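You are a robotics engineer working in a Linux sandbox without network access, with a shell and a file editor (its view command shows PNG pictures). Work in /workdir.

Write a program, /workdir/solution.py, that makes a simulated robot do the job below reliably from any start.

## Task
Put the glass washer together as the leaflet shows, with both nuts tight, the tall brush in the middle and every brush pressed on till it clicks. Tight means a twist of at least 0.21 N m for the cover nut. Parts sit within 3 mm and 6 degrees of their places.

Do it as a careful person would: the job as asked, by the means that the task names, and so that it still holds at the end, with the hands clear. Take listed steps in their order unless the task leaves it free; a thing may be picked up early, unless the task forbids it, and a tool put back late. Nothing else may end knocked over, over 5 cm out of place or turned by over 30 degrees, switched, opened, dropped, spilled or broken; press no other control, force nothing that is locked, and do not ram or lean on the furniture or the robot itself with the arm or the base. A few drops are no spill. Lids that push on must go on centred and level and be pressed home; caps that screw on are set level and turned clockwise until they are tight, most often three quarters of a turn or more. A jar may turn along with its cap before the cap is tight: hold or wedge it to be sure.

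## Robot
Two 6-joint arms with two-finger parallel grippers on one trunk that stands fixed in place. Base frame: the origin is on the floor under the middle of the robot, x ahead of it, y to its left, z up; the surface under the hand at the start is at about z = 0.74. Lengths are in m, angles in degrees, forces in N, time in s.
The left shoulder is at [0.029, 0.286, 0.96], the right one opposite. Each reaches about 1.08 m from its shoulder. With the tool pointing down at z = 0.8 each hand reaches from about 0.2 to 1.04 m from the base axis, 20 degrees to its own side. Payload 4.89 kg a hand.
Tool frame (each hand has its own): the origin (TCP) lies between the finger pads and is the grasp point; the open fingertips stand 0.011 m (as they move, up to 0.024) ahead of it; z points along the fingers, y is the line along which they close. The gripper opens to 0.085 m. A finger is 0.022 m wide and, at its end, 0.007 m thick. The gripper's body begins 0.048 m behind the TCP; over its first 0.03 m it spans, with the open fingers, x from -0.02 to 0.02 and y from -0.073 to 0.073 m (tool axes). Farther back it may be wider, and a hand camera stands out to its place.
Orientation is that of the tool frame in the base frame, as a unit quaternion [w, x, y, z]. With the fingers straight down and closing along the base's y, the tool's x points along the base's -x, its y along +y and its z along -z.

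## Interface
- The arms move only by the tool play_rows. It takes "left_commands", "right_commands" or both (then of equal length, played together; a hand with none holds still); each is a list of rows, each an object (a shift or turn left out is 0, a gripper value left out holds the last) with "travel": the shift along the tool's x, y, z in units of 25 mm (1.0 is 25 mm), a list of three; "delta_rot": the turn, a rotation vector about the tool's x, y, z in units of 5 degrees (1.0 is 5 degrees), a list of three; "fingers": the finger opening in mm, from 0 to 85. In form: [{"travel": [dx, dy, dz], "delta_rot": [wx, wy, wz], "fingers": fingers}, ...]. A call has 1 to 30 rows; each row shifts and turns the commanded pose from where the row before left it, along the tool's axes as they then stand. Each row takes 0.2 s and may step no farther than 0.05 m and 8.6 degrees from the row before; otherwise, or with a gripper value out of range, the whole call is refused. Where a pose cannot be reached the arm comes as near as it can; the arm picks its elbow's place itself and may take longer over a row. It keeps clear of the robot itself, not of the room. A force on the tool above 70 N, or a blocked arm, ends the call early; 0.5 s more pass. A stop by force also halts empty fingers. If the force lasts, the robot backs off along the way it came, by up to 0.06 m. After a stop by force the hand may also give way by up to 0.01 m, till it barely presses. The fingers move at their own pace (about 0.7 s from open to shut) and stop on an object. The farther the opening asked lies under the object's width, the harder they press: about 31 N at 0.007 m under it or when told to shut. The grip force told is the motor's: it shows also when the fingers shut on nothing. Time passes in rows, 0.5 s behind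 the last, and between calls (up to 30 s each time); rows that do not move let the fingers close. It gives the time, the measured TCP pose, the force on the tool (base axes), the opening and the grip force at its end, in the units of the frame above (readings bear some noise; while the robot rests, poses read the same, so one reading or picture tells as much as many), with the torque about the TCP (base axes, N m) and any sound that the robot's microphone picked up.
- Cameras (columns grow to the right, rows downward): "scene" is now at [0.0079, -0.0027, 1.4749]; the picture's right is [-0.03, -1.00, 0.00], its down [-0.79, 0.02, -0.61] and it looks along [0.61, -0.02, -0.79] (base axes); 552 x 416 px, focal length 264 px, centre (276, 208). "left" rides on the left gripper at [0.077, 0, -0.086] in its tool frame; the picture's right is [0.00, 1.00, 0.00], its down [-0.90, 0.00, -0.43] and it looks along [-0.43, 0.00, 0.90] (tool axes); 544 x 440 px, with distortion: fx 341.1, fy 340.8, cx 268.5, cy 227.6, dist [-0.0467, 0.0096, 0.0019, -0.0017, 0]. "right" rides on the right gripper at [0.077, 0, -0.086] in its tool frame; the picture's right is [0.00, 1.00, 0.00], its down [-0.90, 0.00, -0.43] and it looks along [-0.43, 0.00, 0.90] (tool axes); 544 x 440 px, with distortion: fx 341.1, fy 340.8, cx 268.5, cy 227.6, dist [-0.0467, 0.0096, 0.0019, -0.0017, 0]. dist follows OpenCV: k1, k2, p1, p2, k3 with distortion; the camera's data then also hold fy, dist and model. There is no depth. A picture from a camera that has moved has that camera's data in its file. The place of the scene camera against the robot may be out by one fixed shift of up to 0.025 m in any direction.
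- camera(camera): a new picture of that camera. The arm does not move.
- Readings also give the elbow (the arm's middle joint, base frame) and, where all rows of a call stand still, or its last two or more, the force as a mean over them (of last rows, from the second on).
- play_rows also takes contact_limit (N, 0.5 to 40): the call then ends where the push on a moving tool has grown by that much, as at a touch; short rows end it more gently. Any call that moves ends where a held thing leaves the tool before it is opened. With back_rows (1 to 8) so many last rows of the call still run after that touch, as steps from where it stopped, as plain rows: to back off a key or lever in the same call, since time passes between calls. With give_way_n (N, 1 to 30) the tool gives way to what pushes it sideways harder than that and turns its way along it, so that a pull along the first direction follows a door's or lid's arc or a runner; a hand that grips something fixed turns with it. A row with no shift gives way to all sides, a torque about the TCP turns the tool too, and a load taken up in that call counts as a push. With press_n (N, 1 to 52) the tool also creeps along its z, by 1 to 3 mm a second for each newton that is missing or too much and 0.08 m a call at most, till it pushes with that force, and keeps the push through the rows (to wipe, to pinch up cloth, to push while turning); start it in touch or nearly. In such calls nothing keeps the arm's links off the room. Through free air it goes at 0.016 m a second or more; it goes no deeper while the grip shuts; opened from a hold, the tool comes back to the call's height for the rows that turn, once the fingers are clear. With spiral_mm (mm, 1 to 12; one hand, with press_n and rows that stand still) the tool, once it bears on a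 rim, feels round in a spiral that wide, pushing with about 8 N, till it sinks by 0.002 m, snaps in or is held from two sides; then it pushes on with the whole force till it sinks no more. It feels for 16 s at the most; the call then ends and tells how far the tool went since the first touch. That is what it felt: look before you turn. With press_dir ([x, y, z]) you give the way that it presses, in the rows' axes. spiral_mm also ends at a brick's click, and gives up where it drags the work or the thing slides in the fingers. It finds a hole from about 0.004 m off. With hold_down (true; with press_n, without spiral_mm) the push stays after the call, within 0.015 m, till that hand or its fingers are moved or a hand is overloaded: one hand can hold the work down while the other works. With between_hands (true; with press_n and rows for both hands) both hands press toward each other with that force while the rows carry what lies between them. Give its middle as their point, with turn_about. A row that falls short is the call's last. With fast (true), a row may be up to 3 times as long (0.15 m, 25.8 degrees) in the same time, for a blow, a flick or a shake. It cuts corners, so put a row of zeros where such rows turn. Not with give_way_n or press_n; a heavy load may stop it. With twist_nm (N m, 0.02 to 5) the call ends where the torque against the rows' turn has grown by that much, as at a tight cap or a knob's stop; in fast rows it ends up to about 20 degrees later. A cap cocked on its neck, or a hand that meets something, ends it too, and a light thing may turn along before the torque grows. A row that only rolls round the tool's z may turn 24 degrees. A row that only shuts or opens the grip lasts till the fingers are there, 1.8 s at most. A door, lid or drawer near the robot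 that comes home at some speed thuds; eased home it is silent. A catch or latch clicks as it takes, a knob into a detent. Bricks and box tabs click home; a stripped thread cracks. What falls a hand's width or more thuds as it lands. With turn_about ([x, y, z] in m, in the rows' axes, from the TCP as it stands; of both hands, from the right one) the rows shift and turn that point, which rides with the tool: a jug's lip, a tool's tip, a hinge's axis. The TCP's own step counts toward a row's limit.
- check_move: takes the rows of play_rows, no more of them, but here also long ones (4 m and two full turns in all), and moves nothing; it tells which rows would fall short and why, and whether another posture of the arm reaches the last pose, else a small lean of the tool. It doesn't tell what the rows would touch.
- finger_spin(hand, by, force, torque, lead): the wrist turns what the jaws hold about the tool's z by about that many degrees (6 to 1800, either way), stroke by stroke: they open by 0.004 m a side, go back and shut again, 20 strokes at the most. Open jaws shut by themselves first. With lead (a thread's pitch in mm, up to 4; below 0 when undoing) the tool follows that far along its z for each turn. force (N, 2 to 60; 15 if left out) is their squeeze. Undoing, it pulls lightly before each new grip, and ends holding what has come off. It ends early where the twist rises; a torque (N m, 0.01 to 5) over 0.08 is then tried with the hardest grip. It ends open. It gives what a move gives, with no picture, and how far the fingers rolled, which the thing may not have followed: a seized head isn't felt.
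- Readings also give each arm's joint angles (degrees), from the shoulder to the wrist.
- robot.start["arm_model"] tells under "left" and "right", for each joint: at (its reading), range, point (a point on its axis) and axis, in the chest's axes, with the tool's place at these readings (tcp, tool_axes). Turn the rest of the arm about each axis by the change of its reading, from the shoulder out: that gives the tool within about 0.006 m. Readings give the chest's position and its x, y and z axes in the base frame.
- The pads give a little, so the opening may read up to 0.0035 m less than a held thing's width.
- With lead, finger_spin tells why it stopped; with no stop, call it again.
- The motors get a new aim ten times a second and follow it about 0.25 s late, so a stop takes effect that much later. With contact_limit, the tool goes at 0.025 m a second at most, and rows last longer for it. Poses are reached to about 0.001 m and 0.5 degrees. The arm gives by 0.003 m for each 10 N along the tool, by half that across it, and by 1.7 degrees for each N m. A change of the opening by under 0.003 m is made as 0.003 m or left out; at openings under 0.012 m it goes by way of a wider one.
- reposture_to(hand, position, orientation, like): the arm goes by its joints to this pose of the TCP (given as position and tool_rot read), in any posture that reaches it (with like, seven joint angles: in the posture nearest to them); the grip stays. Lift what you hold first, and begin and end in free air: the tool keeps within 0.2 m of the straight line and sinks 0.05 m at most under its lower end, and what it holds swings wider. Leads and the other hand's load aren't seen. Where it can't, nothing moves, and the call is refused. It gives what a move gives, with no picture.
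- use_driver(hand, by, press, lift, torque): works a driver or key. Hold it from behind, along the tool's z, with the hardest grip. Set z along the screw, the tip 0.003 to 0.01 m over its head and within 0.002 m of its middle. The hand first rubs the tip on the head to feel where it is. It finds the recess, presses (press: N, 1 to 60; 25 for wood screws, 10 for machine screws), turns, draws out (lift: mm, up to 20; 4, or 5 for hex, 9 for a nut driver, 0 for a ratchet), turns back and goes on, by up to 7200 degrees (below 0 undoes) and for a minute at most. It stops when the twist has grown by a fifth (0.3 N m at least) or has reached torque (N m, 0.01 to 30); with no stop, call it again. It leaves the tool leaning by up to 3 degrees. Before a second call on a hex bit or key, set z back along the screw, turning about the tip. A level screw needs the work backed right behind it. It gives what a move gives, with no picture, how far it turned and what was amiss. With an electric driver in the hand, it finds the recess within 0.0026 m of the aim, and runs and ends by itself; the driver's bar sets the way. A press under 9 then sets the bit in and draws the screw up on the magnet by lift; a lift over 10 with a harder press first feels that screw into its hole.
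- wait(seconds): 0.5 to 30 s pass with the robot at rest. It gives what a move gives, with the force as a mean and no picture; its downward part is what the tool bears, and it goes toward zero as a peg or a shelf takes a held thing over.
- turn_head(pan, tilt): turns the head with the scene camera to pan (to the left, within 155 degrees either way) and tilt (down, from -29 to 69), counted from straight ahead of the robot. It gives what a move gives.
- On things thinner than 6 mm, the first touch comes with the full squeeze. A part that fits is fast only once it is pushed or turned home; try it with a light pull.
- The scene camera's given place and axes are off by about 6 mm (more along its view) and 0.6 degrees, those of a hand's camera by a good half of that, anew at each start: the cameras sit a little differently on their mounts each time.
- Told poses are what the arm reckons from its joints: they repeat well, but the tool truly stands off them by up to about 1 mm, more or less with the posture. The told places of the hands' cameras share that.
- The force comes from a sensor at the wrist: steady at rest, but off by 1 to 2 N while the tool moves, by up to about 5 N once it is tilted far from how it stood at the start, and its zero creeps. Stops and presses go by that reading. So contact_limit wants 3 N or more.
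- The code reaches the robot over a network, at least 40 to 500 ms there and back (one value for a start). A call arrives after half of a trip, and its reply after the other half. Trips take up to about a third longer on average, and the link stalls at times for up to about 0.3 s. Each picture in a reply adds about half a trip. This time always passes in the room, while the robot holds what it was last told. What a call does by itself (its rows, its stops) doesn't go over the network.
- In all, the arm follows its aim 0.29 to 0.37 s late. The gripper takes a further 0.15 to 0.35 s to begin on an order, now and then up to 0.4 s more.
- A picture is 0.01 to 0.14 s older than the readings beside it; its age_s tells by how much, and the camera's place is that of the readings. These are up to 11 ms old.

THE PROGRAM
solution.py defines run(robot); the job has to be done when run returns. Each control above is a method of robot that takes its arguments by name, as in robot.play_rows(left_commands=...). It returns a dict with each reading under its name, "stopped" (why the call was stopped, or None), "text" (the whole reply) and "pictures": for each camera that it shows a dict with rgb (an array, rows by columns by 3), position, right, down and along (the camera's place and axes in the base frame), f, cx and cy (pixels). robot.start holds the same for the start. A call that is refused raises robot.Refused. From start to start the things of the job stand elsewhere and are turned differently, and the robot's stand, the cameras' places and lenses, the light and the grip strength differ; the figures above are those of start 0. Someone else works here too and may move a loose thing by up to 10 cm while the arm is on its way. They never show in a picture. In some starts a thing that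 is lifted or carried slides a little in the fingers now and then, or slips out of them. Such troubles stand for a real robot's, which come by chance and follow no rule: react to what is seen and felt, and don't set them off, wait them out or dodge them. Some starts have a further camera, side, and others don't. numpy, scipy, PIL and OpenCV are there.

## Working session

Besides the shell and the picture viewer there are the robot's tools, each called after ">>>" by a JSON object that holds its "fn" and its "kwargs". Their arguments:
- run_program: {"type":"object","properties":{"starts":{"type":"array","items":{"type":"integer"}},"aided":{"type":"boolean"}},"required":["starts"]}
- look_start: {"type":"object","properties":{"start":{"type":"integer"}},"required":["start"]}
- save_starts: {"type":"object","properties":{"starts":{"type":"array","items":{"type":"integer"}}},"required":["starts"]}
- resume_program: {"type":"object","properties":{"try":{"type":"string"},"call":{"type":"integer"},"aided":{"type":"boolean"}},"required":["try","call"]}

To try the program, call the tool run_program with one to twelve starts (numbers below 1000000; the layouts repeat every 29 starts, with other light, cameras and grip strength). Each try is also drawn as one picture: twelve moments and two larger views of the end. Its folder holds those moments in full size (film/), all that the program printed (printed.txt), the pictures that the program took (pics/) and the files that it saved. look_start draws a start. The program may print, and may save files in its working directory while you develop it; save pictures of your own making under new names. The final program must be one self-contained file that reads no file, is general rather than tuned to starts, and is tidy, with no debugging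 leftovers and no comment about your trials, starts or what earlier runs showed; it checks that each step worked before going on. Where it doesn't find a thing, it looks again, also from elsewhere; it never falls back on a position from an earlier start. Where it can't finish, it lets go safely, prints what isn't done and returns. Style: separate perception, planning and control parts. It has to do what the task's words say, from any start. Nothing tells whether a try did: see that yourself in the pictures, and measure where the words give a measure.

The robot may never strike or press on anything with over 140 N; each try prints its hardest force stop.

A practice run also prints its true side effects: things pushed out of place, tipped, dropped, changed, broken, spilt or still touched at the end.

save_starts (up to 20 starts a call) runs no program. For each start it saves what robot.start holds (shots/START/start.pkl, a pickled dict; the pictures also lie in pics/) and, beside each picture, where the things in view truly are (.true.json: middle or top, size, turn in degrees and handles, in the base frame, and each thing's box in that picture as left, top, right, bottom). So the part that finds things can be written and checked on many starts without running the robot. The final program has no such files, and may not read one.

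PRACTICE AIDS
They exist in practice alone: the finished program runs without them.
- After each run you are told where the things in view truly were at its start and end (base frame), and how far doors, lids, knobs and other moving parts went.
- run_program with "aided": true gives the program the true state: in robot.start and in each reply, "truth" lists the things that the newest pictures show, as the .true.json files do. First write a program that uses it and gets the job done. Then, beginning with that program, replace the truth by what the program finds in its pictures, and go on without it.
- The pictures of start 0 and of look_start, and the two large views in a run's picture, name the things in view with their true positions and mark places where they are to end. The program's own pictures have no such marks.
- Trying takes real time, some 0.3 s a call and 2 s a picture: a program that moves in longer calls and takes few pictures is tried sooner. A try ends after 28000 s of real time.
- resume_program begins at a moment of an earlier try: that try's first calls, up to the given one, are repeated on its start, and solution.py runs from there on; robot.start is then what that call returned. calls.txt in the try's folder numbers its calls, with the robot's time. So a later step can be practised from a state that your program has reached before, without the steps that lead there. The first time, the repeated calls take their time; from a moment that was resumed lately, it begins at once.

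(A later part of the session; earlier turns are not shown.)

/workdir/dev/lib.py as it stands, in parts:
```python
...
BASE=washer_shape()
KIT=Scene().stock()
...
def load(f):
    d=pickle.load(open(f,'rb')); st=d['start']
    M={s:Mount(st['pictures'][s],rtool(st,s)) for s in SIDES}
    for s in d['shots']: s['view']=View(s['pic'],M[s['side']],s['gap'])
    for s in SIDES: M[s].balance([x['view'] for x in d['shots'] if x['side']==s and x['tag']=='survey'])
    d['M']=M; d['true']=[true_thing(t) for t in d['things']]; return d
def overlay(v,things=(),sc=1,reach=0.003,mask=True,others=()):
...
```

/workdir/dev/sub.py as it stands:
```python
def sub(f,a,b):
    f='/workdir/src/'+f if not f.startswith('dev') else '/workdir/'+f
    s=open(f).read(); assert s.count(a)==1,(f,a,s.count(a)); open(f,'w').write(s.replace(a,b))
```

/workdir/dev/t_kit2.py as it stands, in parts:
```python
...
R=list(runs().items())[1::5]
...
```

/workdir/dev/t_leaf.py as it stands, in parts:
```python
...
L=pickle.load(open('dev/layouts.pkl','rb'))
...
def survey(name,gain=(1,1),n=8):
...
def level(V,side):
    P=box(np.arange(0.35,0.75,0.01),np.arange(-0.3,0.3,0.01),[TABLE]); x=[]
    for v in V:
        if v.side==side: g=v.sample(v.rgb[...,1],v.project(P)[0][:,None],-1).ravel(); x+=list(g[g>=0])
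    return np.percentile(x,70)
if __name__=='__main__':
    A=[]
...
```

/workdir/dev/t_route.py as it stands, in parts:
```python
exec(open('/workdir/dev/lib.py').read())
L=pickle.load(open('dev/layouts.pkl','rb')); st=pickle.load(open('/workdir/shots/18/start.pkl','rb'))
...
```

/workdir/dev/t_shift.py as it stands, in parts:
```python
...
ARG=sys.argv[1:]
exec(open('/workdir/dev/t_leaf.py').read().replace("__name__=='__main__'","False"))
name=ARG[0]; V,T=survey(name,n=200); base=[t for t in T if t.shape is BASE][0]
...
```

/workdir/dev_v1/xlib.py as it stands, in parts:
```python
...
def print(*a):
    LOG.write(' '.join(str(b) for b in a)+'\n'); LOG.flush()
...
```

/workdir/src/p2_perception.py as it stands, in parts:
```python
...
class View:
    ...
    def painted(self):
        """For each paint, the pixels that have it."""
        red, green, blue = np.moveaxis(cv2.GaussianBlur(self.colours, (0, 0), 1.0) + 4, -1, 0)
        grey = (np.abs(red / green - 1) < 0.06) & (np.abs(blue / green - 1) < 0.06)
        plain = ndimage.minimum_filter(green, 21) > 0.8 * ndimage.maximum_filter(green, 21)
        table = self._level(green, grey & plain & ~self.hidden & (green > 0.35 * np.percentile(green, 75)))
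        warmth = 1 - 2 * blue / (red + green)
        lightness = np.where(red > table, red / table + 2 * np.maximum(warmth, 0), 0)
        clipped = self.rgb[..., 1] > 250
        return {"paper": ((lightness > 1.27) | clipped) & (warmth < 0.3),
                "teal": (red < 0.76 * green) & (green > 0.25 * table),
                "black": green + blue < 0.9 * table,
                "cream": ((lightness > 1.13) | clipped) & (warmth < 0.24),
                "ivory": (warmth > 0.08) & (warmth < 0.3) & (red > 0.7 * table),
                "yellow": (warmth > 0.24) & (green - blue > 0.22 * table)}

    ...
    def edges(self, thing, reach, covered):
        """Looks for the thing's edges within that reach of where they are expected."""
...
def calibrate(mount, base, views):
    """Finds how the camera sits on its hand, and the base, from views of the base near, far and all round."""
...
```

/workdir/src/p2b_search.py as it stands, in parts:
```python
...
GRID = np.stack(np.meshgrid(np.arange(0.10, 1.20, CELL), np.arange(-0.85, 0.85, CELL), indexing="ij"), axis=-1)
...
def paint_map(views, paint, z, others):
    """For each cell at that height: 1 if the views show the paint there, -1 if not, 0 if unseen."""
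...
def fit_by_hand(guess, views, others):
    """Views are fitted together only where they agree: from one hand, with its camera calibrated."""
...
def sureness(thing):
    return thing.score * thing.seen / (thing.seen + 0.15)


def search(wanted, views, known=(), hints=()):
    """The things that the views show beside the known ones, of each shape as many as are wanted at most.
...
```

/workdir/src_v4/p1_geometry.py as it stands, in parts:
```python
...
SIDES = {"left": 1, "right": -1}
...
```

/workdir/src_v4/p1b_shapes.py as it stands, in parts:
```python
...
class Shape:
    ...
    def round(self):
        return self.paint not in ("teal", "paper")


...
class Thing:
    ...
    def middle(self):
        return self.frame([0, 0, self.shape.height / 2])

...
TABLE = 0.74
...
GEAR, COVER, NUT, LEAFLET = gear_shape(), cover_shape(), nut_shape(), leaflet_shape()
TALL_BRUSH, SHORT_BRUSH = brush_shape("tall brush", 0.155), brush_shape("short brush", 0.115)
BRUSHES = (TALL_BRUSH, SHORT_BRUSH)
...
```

View /tmp/s.png

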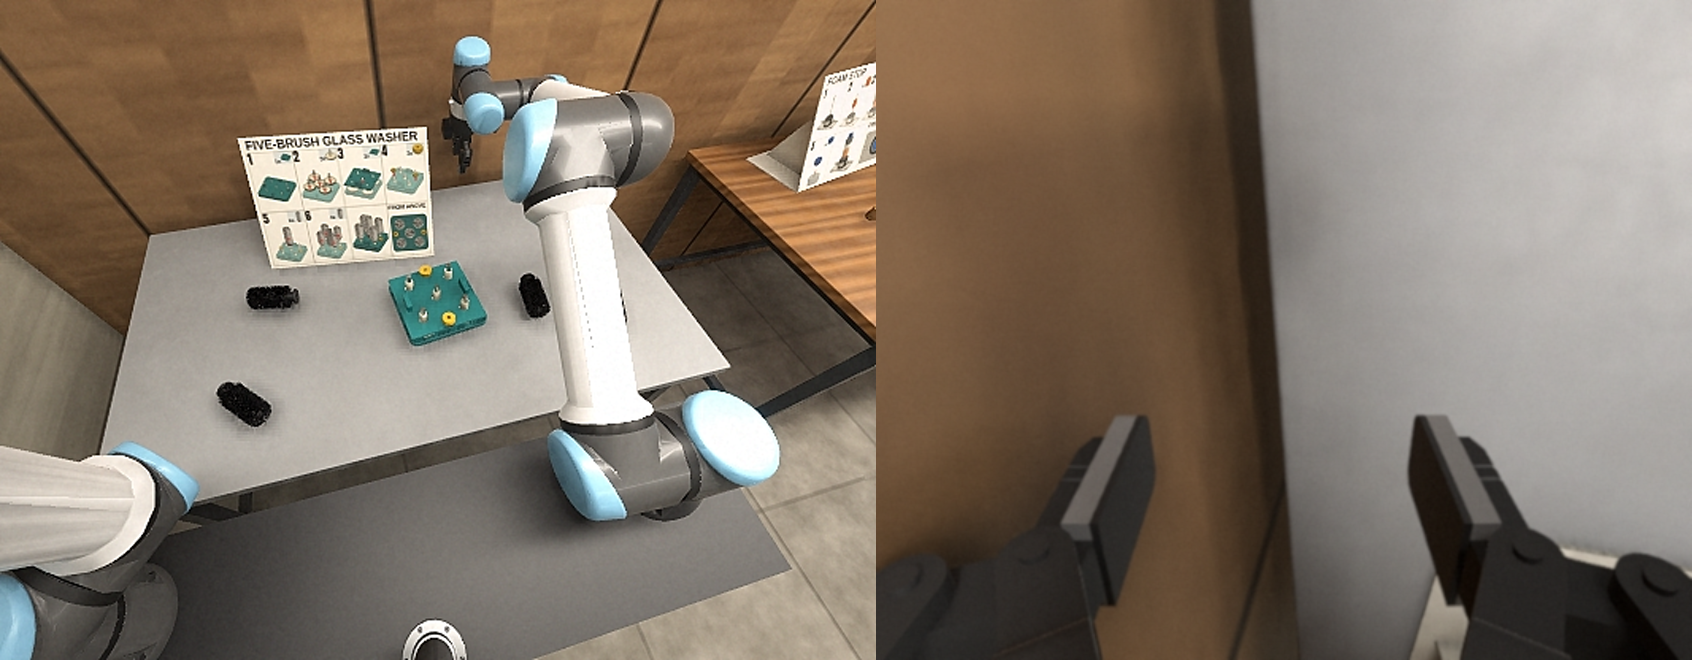

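```bash
cd /workdir; cat > dev/t_ph.py <<'EOF'
import sys
ARG=sys.argv[1:]
exec(open('/workdir/dev/t_leaf.py').read().replace("__name__=='__main__'","False"))
print({k:14-len(v) for k,v in L.items() if len(v)!=14})
P=np.array([t['centre'] for v in L.values() for t in v if t['name']!='leaflet']); print(P.min(0),P.max(0))
print(sorted(round(max(t['centre'][0] for t in v if t['name']!='leaflet')-[t['centre'][0] for t in v if t['name']=='leaflet'][0],2) for v in L.values() if any(t['name']=='leaflet' for t in v)))
V,T=survey('038_start157')
F=search(KIT,V)
for f in F: print(f.shape.name,f.middle.round(3),'%.2f %.2f %.2f'%(f.score,f.seen,sureness(f)),any(f.shape is t.shape and np.linalg.norm((f.middle-t.middle)[:2])<0.015 for t in T))
t=[t for t in T if t.shape is TALL_BRUSH][0]; g=fit_by_hand(t,V,[]); print('true tall',g.score,g.seen,sureness(g))
B=[f for f in F if f.shape in BRUSHES]
ims=[cv2.resize(overlay(v,B),(408,330)) for v in V]
cv2.imwrite('/tmp/s.png',np.vstack([np.hstack(ims[:4]),np.hstack(ims[4:])]))
EOF
python dev/t_ph.py; sed -n 140,200p src/p2b_search.py
```

```text
{0: -1, 1: -1, 2: -1, 3: -1, 4: -1, 5: -1, 6: 1, 7: -1, 8: -1, 9: -1, 10: -1, 11: -1, 12: -1, 13: 1, 14: -1, 15: -1, 16: 2, 17: -1, 18: 3, 19: 4, 20: -1, 21: -1, 22: 2, 23: 1, 24: -1, 25: -1, 27: -1, 28: 2}
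[ 0.278 -0.629  0.749] [0.904 0.556 0.818]
[-0.19, -0.18, -0.17, -0.16, -0.16, -0.16, -0.15, -0.15, -0.15, -0.14, -0.13, -0.12, -0.1, -0.1, -0.09, -0.09, -0.08, -0.07, -0.07, -0.06, -0.06, -0.06, -0.05, -0.05, -0.05, -0.04, -0.04, -0.04]
leaflet [0.726 0.017 0.872] 0.95 1.75 0.87 True
washer [ 0.538 -0.158  0.766] 0.96 3.37 0.92 True
cover [0.475 0.067 0.753] 0.93 3.82 0.90 True
short brush [0.635 0.22  0.766] 0.91 2.46 0.85 True
short brush [ 0.492 -0.386  0.766] 0.87 2.23 0.82 True
short brush [0.376 0.277 0.766] 0.84 1.42 0.76 True
short brush [ 0.419 -0.551  0.766] 0.84 0.81 0.71 True
tall brush [ 0.554 -0.557  0.766] 0.71 1.36 0.64 True
gear [ 0.747 -0.283  0.769] 1.00 3.23 0.96 True
gear [ 0.563 -0.47   0.769] 0.99 3.17 0.94 True
gear [0.28  0.028 0.769] 1.00 2.00 0.93 True
gear [ 0.366 -0.395  0.769] 1.00 2.00 0.93 True
gear [0.278 0.16  0.769] 0.98 2.89 0.93 True
nut [ 0.596 -0.329  0.748] 0.97 3.00 0.92 True
nut [0.638 0.024 0.748] 0.90 3.24 0.86 True
true tall 0.7069439464563164 1.2437012263099219 0.6308576304176832
        yield Thing(guess.shape, centre @ tip @ centre.inverse @ guess.frame)


def fit_freely(guess, views, others):
    """A nut keeps its tilt, for its outline is too nearly round to tell it."""
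    if guess.shape is NUT:
        return fit(guess, views, others, (0.02, 0.02, 0.02, 0, 0, 0.3))
    spread = (0.02, 0.02, 0.02, 0.3, 0.3, 0 if guess.shape.round else 0.2)
    return fit(guess, views, others, spread, Frame(guess.middle, guess.frame.axes))


def right_way_up(nut):
    """A nut has the same outline upside down, but then it seems to be sunk into the table or the cover."""
    if not nut.tumbled and any(0.0015 < level - nut.floor < 0.007 for level in (TABLE, TABLE + COVER_TOP)):
        return replace(nut, frame=nut.frame @ Frame([0, 0, 2 * WAISTS[NUT]], turn("y", 180)))
    return nut


def possible(thing, known):
    """Nothing sinks into the table or into its like, and a gear does not rest on its shaft alone."""
    balanced = thing.shape is GEAR and thing.frame.tilt > 130
    return thing.floor > TABLE - 0.007 and not balanced and not taken(thing, known)


def search_astray(hint, views, known):
    """The thing like the hint and near it, however it rests, or None."""
    shape = hint.shape
    guesses = [guess for guess in suspects(shape, views, known) if np.linalg.norm(guess.middle - hint.middle) < 0.08]
    fits = [fit_freely(start, views, known) for guess in [hint, *guesses[:3]] for start in tipped(guess)]
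    fits = sorted((thing for thing in fits if possible(thing, known)), key=sureness)
    fits = [fit_freely(thing, views, known) for thing in fits[-4:]]
    best = max((thing for thing in fits if thing.shows(0.65, 0.6)), key=sureness, default=None)
    return right_way_up(best) if best and shape is NUT else best
```

View /tmp/s.png

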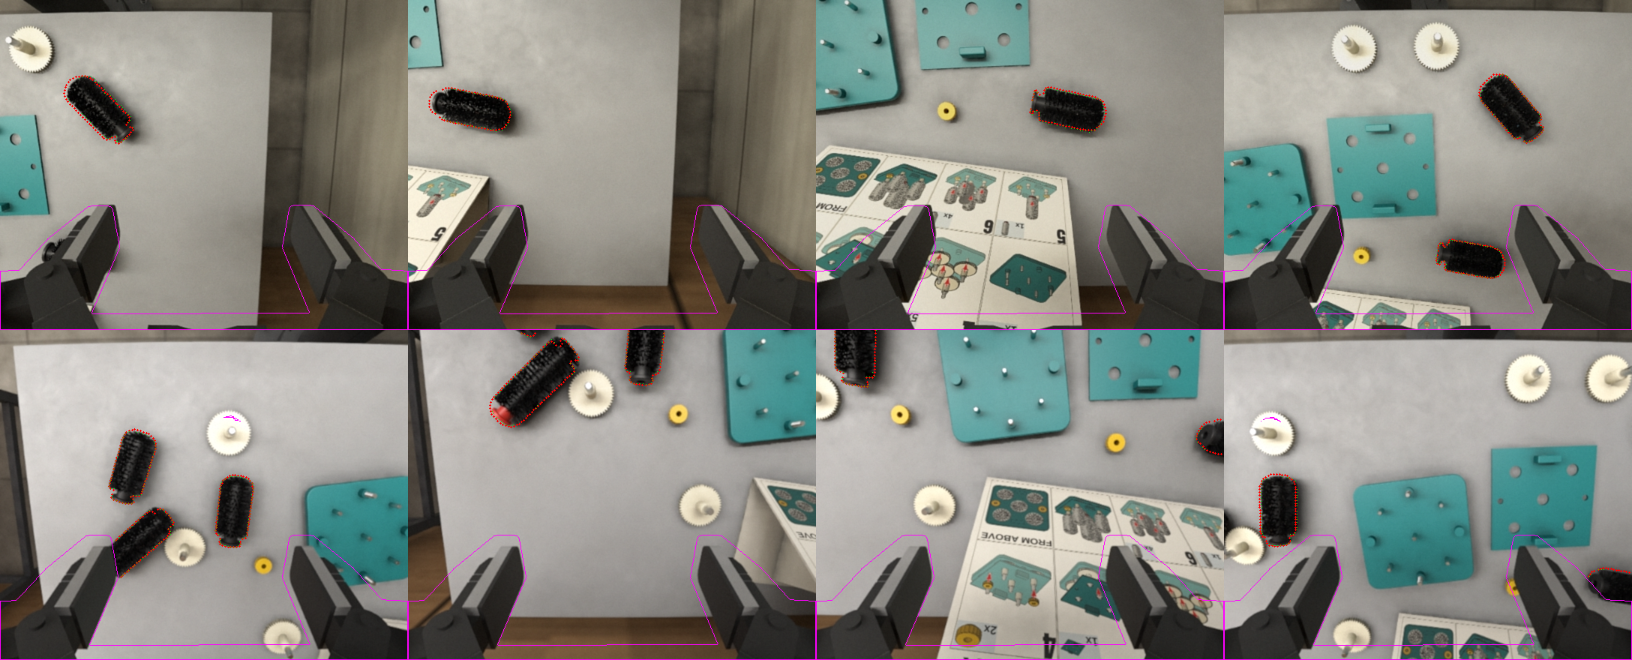

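```bash
cd /workdir; cat > dev/ready.py <<'EOF'
exec(open('/workdir/dev/t_leaf.py').read().replace("__name__=='__main__'","False"))
def ready(name):
    """views of get_ready, calibrated: survey, close, first stock, truth"""
    V,T=survey(name,n=60)
    far=lambda v:v.told.origin[2]>1.17
    views=V[:8]; k=8
    while far(V[k]) and abs(V[k].told.origin[2]-1.18)<0.003: k+=1
    extra=V[8:k]; close=[]; first=V[k].side
    for side in (first,[s for s in SIDES if s!=first][0]):
        around=[]
        while len(around)<5 and V[k].side==side: around.append(V[k]); k+=1
        close.append(around)
    return views,extra,close,T
def calibrated(name):
    views,extra,close,T=ready(name)
    F=search(KIT,views)
    base=[f for f in F if f.shape is BASE][0]
    for around in close: calibrate(around[0].mount,base,around+[v for v in views if v.mount is around[0].mount])
    return views,extra,close[0]+close[1],F,T
def real(f,T): return any(f.shape is t.shape and np.linalg.norm((f.middle-t.middle)[:2])<0.015 for t in T)
EOF
cat > dev/t_ph.py <<'EOF'
exec(open('/workdir/dev/ready.py').read())
views,extra,close,F,T=calibrated('038_start157'); print(len(views),len(extra),len(close))
V=views+close
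known=[f for f in F if f.shape is LEAFLET]
G=search(KIT-Counter([LEAFLET]),V,known,F)
for f in G: print(f.shape.name,f.middle.round(3),'%.2f %.2f %.2f'%(f.score,f.seen,sureness(f)),real(f,T))
t=[t for t in T if t.shape is TALL_BRUSH][0]; g=fit_by_hand(t,V,[]); print('true tall',g.score,g.seen,sureness(g))
B=[f for f in G if f.shape is TALL_BRUSH]
ims=[]
for v in V:
    e=[v.edges(b,0.003,v.hidden) for b in B+[g]]
    if any(x is not None for x in e):
        print([None if x is None else (round(x.seen,2),int(x.found.sum()),len(x.found)) for x in e]); ims.append(overlay(v,B+[g]))
while len(ims)%3: ims.append(0*ims[0])
cv2.imwrite('/tmp/s.png',np.vstack([np.hstack(ims[k:k+3]) for k in range(0,len(ims),3)]))
EOF
python dev/t_ph.py
```

```text
8 0 10
washer [ 0.538 -0.161  0.766] 0.96 13.16 0.95 True
cover [0.479 0.064 0.753] 0.84 7.70 0.83 True
short brush [0.64  0.218 0.766] 0.89 2.40 0.84 True
short brush [0.379 0.277 0.766] 0.91 1.42 0.82 True
short brush [ 0.42  -0.554  0.766] 0.90 0.75 0.75 True
short brush [ 0.492 -0.387  0.766] 0.74 4.08 0.72 True
tall brush [ 0.552 -0.556  0.766] 0.75 1.52 0.68 True
gear [ 0.366 -0.397  0.769] 1.00 3.32 0.96 True
gear [0.283 0.025 0.769] 1.00 2.00 0.93 True
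gear [ 0.564 -0.472  0.769] 0.95 3.82 0.92 True
gear [ 0.748 -0.285  0.769] 0.94 5.68 0.92 True
gear [0.28  0.158 0.769] 0.84 2.97 0.80 True
nut [0.642 0.021 0.748] 0.97 9.27 0.96 True
nut [ 0.597 -0.332  0.748] 0.89 11.19 0.88 True
true tall 0.7514307327862032 1.5236917951280768 0.6840858307880996
[(0.5, 54, 59), (0.5, 54, 59)]
[(0.76, 59, 87), (0.76, 59, 87)]
[(0.06, 4, 7), (0.06, 4, 7)]
[(0.17, 12, 19), (0.17, 12, 19)]
```

View /tmp/s.png

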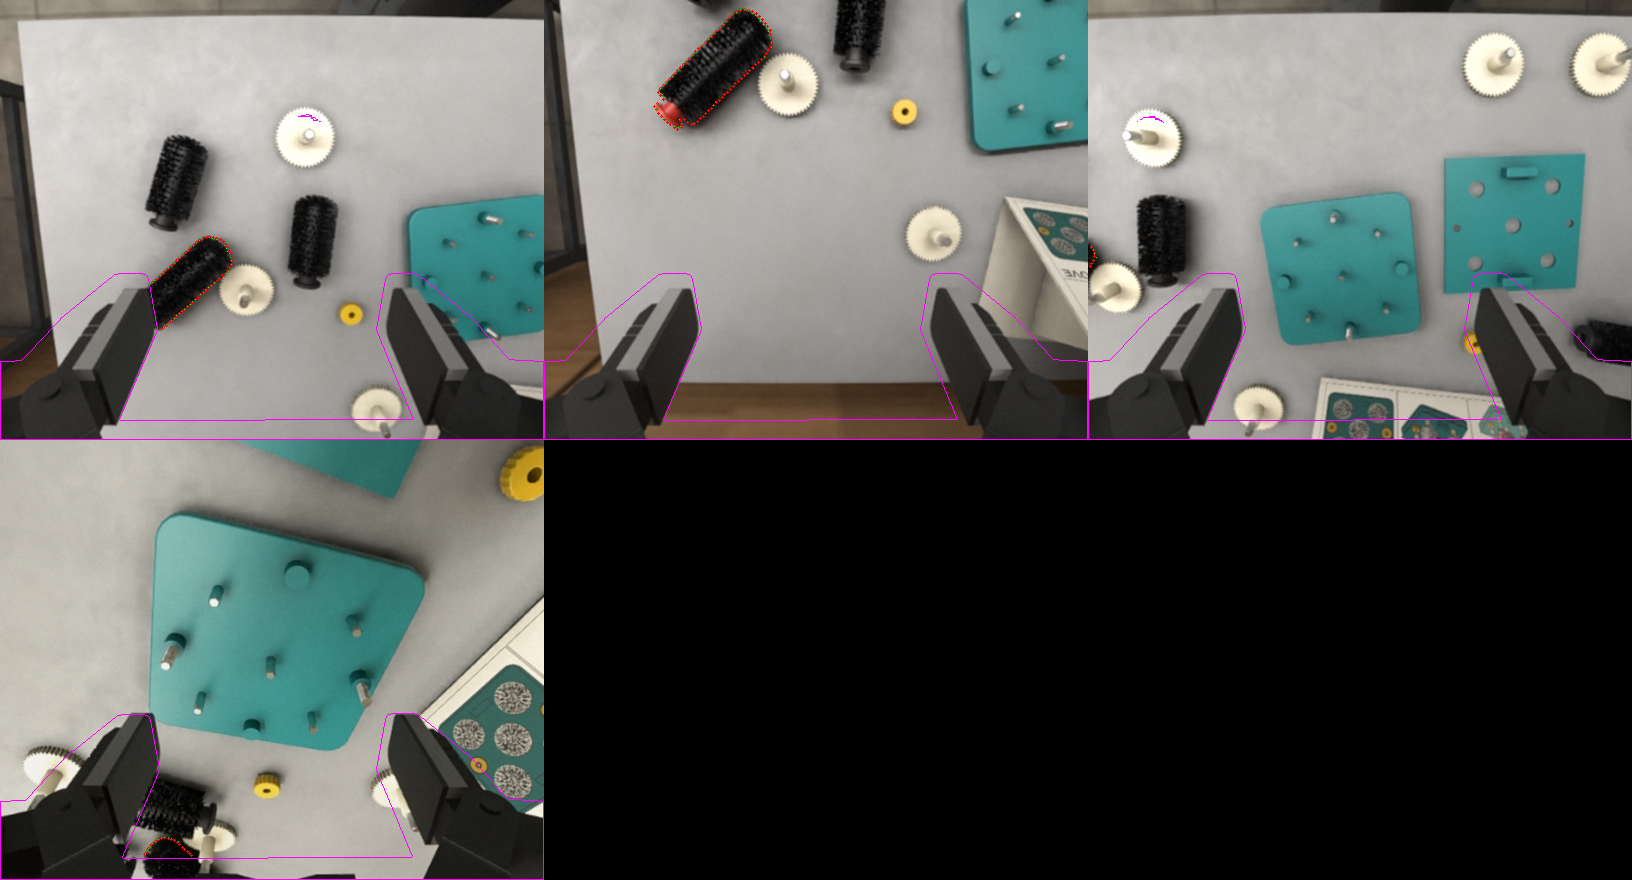

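```bash
cd /workdir; cat > dev/t_cands.py <<'EOF'
import sys
ARG=sys.argv[1:]
exec(open('/workdir/dev/ready.py').read())
names=[os.path.basename(d) for d in sorted(glob.glob('/workdir/runs/03[078]_start*'))+sorted(glob.glob('/workdir/runs/029_start*'))]
names=names[::-1][int(ARG[0])::2]
out={}
for name in names:
    try: views,extra,close,F,T=calibrated(name)
    except Exception as e: print(name,'skip',repr(e)); continue
    V=views+close; C=[]
    orig=fit_by_hand
    def spy(g,v,o):
        t=orig(g,v,o); C.append(t); return t
    fit_by_hand=spy
    known=[f for f in F if f.shape is LEAFLET]
    G=known+search(KIT-Counter([LEAFLET]),V,known,F)
    fit_by_hand=orig
    pack=lambda t:(t.shape.name,t.frame.origin,t.frame.axes,t.score,t.seen)
    out[name]=dict(errors={v.side:v.mount.error for v in V},F=[pack(t) for t in F],G=[pack(t) for t in G],C=[pack(t) for t in C])
    ph=[c for c in C if sureness(c)>0.5 and not any(np.linalg.norm((c.middle-g.middle)[:2])<0.07 for g in G+T)]
    print(name,len(extra),'n',len(G),'least %.2f'%min(sureness(g) for g in G),'unlisted',[(g.shape.name,g.middle[:2].round(2).tolist(),round(sureness(g),2)) for g in G if not real(g,T) and sureness(g)<0.8 and g.shape is not LEAFLET],'| rivals',[(c.shape.name,c.middle[:2].round(2).tolist(),round(sureness(c),2),round(c.seen,2)) for c in sorted(ph,key=sureness,reverse=True)[:2]],flush=True)
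    pickle.dump(out,open(f'/workdir/dev/cands{ARG[0]}.pkl','wb'))
EOF
export OMP_NUM_THREADS=1 OPENBLAS_NUM_THREADS=1
python dev/t_cands.py 0 > /tmp/c0.txt 2>&1 & python dev/t_cands.py 1 > /tmp/c1.txt 2>&1; wait; sed 's/np.float64//g' /tmp/c0.txt /tmp/c1.txt | sort | sed 's/_start/ /'
```

```text
Still running in the background as job /tmp/bash_jobs.1000/111eb2ba3046 (pid 10666).
```

```bash
cat /tmp/bash_jobs.1000/111eb2ba3046/stdout | sed "s/unlisted \[\] //; s/ brush//g; s/'//g" | cut -c1-170; cat /tmp/bash_jobs.1000/111eb2ba3046/stderr
```

```text
029 112 0 n 15 least 0.74 | rivals []
029 113 0 n 15 least 0.65 | rivals []
029 114 0 n 15 least 0.75 | rivals []
029 115 0 n 15 least 0.80 | rivals [(tall, [0.51, -0.76], (0.55), 0.65), (tall, [0.5, -0.76], (0.53), 0.66)]
029 116 0 n 15 least 0.82 | rivals []
029 117 0 n 15 least 0.79 | rivals []
029 118 26 n 15 least 0.79 | rivals []
029 119 0 n 15 least 0.80 | rivals []
029 120 0 n 15 least 0.82 | rivals [(tall, [0.98, 0.27], (0.56), 0.49), (tall, [0.98, 0.29], (0.51), 0.54)]
029 121 0 n 15 least 0.81 | rivals []
029 122 0 n 15 least 0.84 | rivals [(tall, [0.98, -0.3], (0.54), 0.48), (tall, [0.98, -0.31], (0.52), 0.5)]
029 123 0 n 15 least 0.77 | rivals [(short, [0.94, -0.62], (0.54), 0.19), (tall, [0.94, -0.62], (0.53), 0.21)]
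030 124 0 n 15 least 0.81 | rivals []
030 125 0 n 15 least 0.81 | rivals []
030 126 0 n 15 least 0.80 | rivals [(tall, [0.98, -0.29], (0.55), 0.48), (tall, [0.98, -0.28], (0.54), 0.48)]
030 127 0 n 15 least 0.75 | rivals [(tall, [0.98, 0.3], (0.56), 0.46)]
030 128 0 n 15 least 0.72 | rivals [(tall, [0.98, -0.33], (0.6), 0.7), (tall, [0.98, -0.34], (0.57), 0.74)]
030 129 0 n 15 least 0.79 | rivals []
030 130 0 n 15 least 0.80 | rivals []
030 131 0 n 15 least 0.79 | rivals []
030 132 0 n 15 least 0.80 | rivals []
030 133 0 n 15 least 0.79 | rivals []
030 134 0 n 15 least 0.78 | rivals [(tall, [0.57, -0.76], (0.56), 0.67), (tall, [0.57, -0.76], (0.53), 0.67)]
030 135 0 n 15 least 0.80 | rivals []
037 136 0 n 15 least 0.73 | rivals []
037 137 0 n 15 least 0.75 | rivals []
037 138 0 n 15 least 0.69 | rivals []
037 139 0 n 15 least 0.73 | rivals []
037 140 0 n 15 least 0.79 | rivals []
037 141 0 n 15 least 0.75 | rivals []
037 142 0 n 15 least 0.75 | rivals []
037 143 0 n 15 least 0.79 | rivals [(tall, [0.98, -0.25], (0.57), 0.43), (tall, [0.98, -0.26], (0.54), 0.48)]
037 144 0 n 15 least 0.76 | rivals []
037 145 0 n 15 least 0.75 | rivals []
037 146 0 n 15 least 0.78 | rivals []
037 163 0 n 15 least 0.77 | rivals []
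038 147 0 n 15 least 0.80 | rivals []
038 148 0 n 15 least 0.82 | rivals []
038 149 0 n 15 least 0.84 | rivals [(tall, [0.98, 0.28], (0.56), 0.46), (tall, [0.98, 0.28], (0.54), 0.48)]
038 150 0 n 15 least 0.73 | rivals [(tall, [0.59, -0.76], (0.56), 0.61), (tall, [0.59, -0.76], (0.55), 0.61)]
038 151 0 n 15 least 0.83 | rivals []
038 152 0 n 15 least 0.76 | rivals []
038 153 0 n 15 least 0.78 | rivals []
038 154 0 n 15 least 0.80 | rivals []
038 155 0 n 15 least 0.76 | rivals [(tall, [0.98, -0.28], (0.53), 0.48), (tall, [0.98, -0.29], (0.53), 0.49)]
038 156 0 n 15 least 0.76 | rivals []
038 157 0 n 15 least 0.68 | rivals [(tall, [0.98, -0.33], (0.68), 0.99), (tall, [0.98, -0.33], (0.68), 0.99)]
038 158 26 n 15 least 0.83 | rivals []
```

```bash
cd /workdir; python - <<'EOF'
exec(open('/workdir/dev/sub.py').read())
sub('p2_perception.py','''        return {"paper": ((lightness > 1.27) | clipped) & (warmth < 0.3),
''','''        return {"table": (np.abs(warmth) < 0.12) & (green > 0.7 * table),
                "paper": ((lightness > 1.27) | clipped) & (warmth < 0.3),
''')
EOF
cat > dev/t_table.py <<'EOF'
exec(open('/workdir/dev/ready.py').read())
names=[os.path.basename(d) for d in sorted(glob.glob('/workdir/runs/03[078]_start*'))+sorted(glob.glob('/workdir/runs/029_start*'))]
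ims=[]
for name in names[::-1][::3][:15]+['029_start118']:
    V,T=survey(name); m=paint_map(V,'table',TABLE,())
    im=cv2.cvtColor(((m+1)*127).astype(np.uint8)[::-1,::-1].copy(),cv2.COLOR_GRAY2BGR); cv2.putText(im,name[-3:],(4,20),0,0.7,(0,0,255),2); ims.append(im)
cv2.imwrite('/tmp/s.png',np.vstack([np.hstack(ims[k:k+4]) for k in range(0,16,4)]))
EOF
python dev/t_table.py; cat > solution.py <<'EOF'
import numpy as np
from scipy.spatial.transform import Rotation
def run(robot):
    s=robot.start; w,x,y,z=s['right_tool_rot']; R=Rotation.from_quat([x,y,z,w]).as_matrix()
    r=robot.play_rows(right_commands=[{"travel":(R.T@[0.4,0,0]).tolist()}]*9,contact_limit=4)
    print(r['right_position'],r['right_force'],r['right_wrist_torque'],r['stopped'],r['right_finger_gap'])
EOF
```

```text
(no output)
```

>>> {"fn": "resume_program", "kwargs": {"try": "038_start157", "call": 315}}

```text
start 157: the program ran to its end; ended at 840 s after 1 calls; force stops 1, the hardest at 88 N; side effects: none; picture: runs/040_start157/film.png
truly, at the start (base frame, m): glass washer base middle [0.538, -0.161, 0.767], turned 7.0 degrees; brush gear middle [0.28, 0.154, 0.769], turned -79.0 degrees; brush gear middle [0.282, 0.022, 0.769], turned 179.0 degrees; brush gear middle [0.747, -0.286, 0.769], turned -25.0 degrees; brush gear middle [0.563, -0.472, 0.769], turned 175.0 degrees; brush gear middle [0.366, -0.397, 0.769], turned -123.0 degrees; gear cover middle [0.479, 0.061, 0.753], turned -88.0 degrees; tall brush middle [0.55, -0.556, 0.766], turned 132.0 degrees; short brush middle [0.42, -0.554, 0.766], turned 160.0 degrees; short brush middle [0.492, -0.388, 0.766], turned 174.0 degrees; short brush middle [0.639, 0.215, 0.766], turned 79.0 degrees;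 short brush middle [0.379, 0.274, 0.766], turned -137.0 degrees; cover nut middle [0.641, 0.019, 0.749], turned 130.0 degrees; cover nut middle [0.596, -0.332, 0.749], turned -14.0 degrees; leaflet middle [0.821, 0.001, 0.873], turned -98.0 degrees
truly, at the end (base frame, m): glass washer base middle [0.537, -0.161, 0.767], turned 7.0 degrees; brush gear middle [0.581, -0.105, 0.789], turned -78.0 degrees; brush gear middle [0.494, -0.215, 0.789], turned -165.0 degrees; brush gear middle [0.592, -0.204, 0.789], turned -55.0 degrees; brush gear middle [0.538, -0.16, 0.789], turned 175.0 degrees; brush gear middle [0.482, -0.117, 0.789], turned -138.0 degrees; gear cover middle [0.538, -0.159, 0.785], turned 7.0 degrees; short brush middle [0.492, -0.388, 0.766], turned 174.0 degrees; short brush middle [0.639, 0.215, 0.766], turned 79.0 degrees; short brush middle [0.379, 0.274, 0.766], turned -137.0 degrees; cover nut middle [0.612, -0.152, 0.785], turned 51.0 degrees; cover nut middle [0.463, -0.17, 0.785], turned -98.0 degrees; leaflet middle [0.821, 0.001, 0.873], turned -98.0 degrees
[0.9433, -0.3291, 0.8513] [-4.1, -0.8, 1.4] [0.11, -0.16, -0.01] stopped in row 1 (right hand): the force on the tool changed by as much as was asked; the commanded pose now lies on the row's line, as far along as the tool got 0.0648
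```

```bash
cd /workdir; cp solution_v8_final.py.bak solution.py; md5sum solution.py
```

```text
bc2a14a3485514481bc7923530a946d8  solution.py
```

View /tmp/s.png

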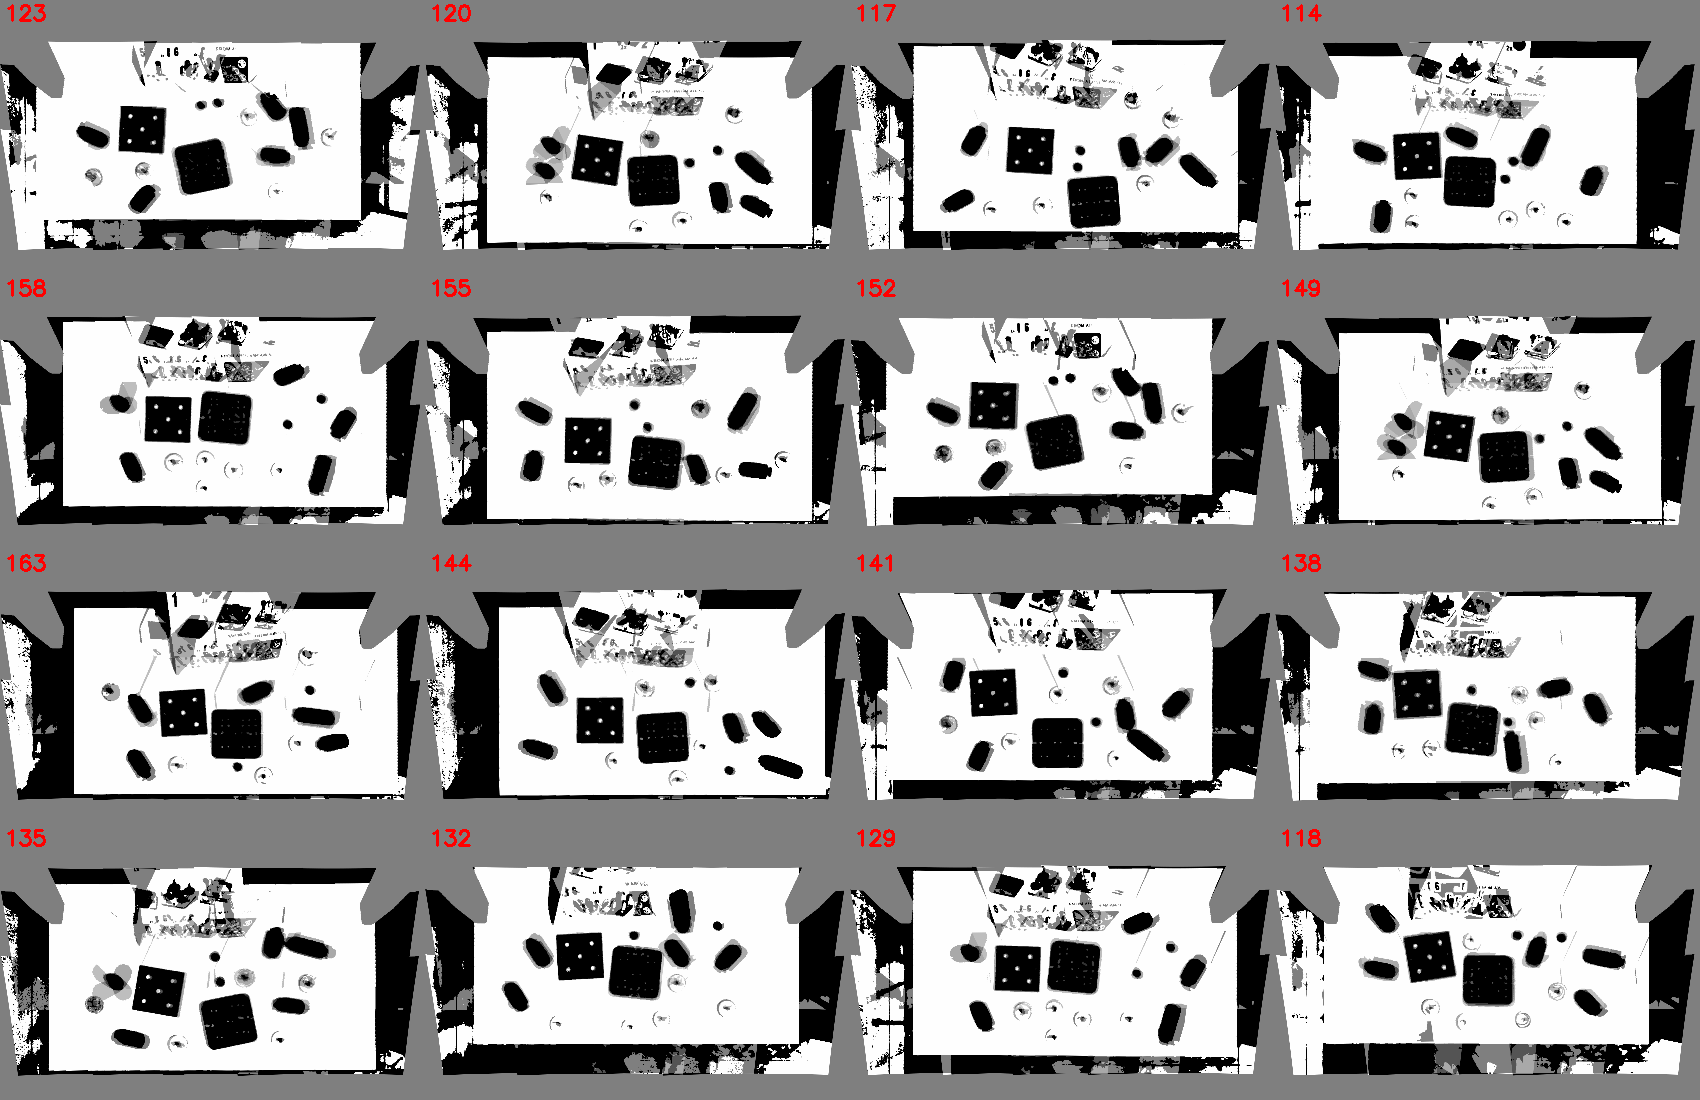

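```bash
cd /workdir; python - <<'EOF'
exec(open('/workdir/dev/sub.py').read())
sub('p2_perception.py','''        return {"table": (np.abs(warmth) < 0.12) & (green > 0.7 * table),
                "paper": ((lightness > 1.27) | clipped) & (warmth < 0.3),
                "teal": (red < 0.76 * green) & (green > 0.25 * table),
''','''        teal = (red < 0.76 * green) & (green > 0.25 * table)
        return {"beyond": ((np.abs(warmth) > 0.12) | (green < 0.7 * table)) & ~teal & ~clipped,
                "paper": ((lightness > 1.27) | clipped) & (warmth < 0.3),
                "teal": teal,
''')
EOF
cat > dev/t_table.py <<'EOF'
import sys
ARG=sys.argv[1:]
exec(open('/workdir/dev/ready.py').read())
names=[os.path.basename(d) for d in sorted(glob.glob('/workdir/runs/03[078]_start*'))+sorted(glob.glob('/workdir/runs/029_start*'))]
out={}
for want in [eval(a) for a in ARG[1:]]:
  for name in names[::1 if want==(0,0) else 3]:
    V,T=survey(name)
    if any(want): V,T=survey(name,[w/level(V,s) if w else 1 for w,s in zip(want,SIDES)])
    out[name,want]=paint_map(V,'beyond',TABLE,()).astype(np.float16)
pickle.dump(out,open(f'/tmp/maps{ARG[0]}.pkl','wb'))
EOF
export OMP_NUM_THREADS=1 OPENBLAS_NUM_THREADS=1
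python dev/t_table.py 0 "(0,0)" & python dev/t_table.py 1 "(254,0)" "(245,245)" "(80,80)"; wait
cat > dev/t_table2.py <<'EOF'
exec(open('/workdir/dev/lib.py').read())
M={**pickle.load(open('/tmp/maps0.pkl','rb')),**pickle.load(open('/tmp/maps1.pkl','rb'))}
xs,ys=GRID[:,0,0],GRID[0,:,1]
W,H=800,220; ims=[]
for want in [(0,0),(254,0),(245,245),(80,80)]:
    row=[]
    for ax in (0,1):
        im=np.full((H,W,3),255,np.uint8)
        for f in (0.25,0.5,0.75): cv2.line(im,(0,int(H*f)),(W,int(H*f)),(200,200,200))
        for (n,w),m in M.items():
            if w!=want: continue
            m=m.astype(float); band=m[:,np.abs(ys)<0.6] if ax==0 else m[(xs>0.3)&(xs<0.95)].T
            p=band.mean(axis=1); c=[int(x) for x in np.random.randint(0,200,3)]
            cv2.polylines(im,[np.c_[np.linspace(0,W,len(p)),H/2-p*H/2*0.98].astype(np.int32)],False,c)
        cv2.putText(im,f'{want} {"xy"[ax]}',(300,20),0,0.6,(0,0,255),2); row.append(im)
    ims.append(np.hstack(row))
cv2.imwrite('/tmp/s.png',np.vstack(ims))
EOF
python dev/t_table2.py
```

```text
(no output)
```

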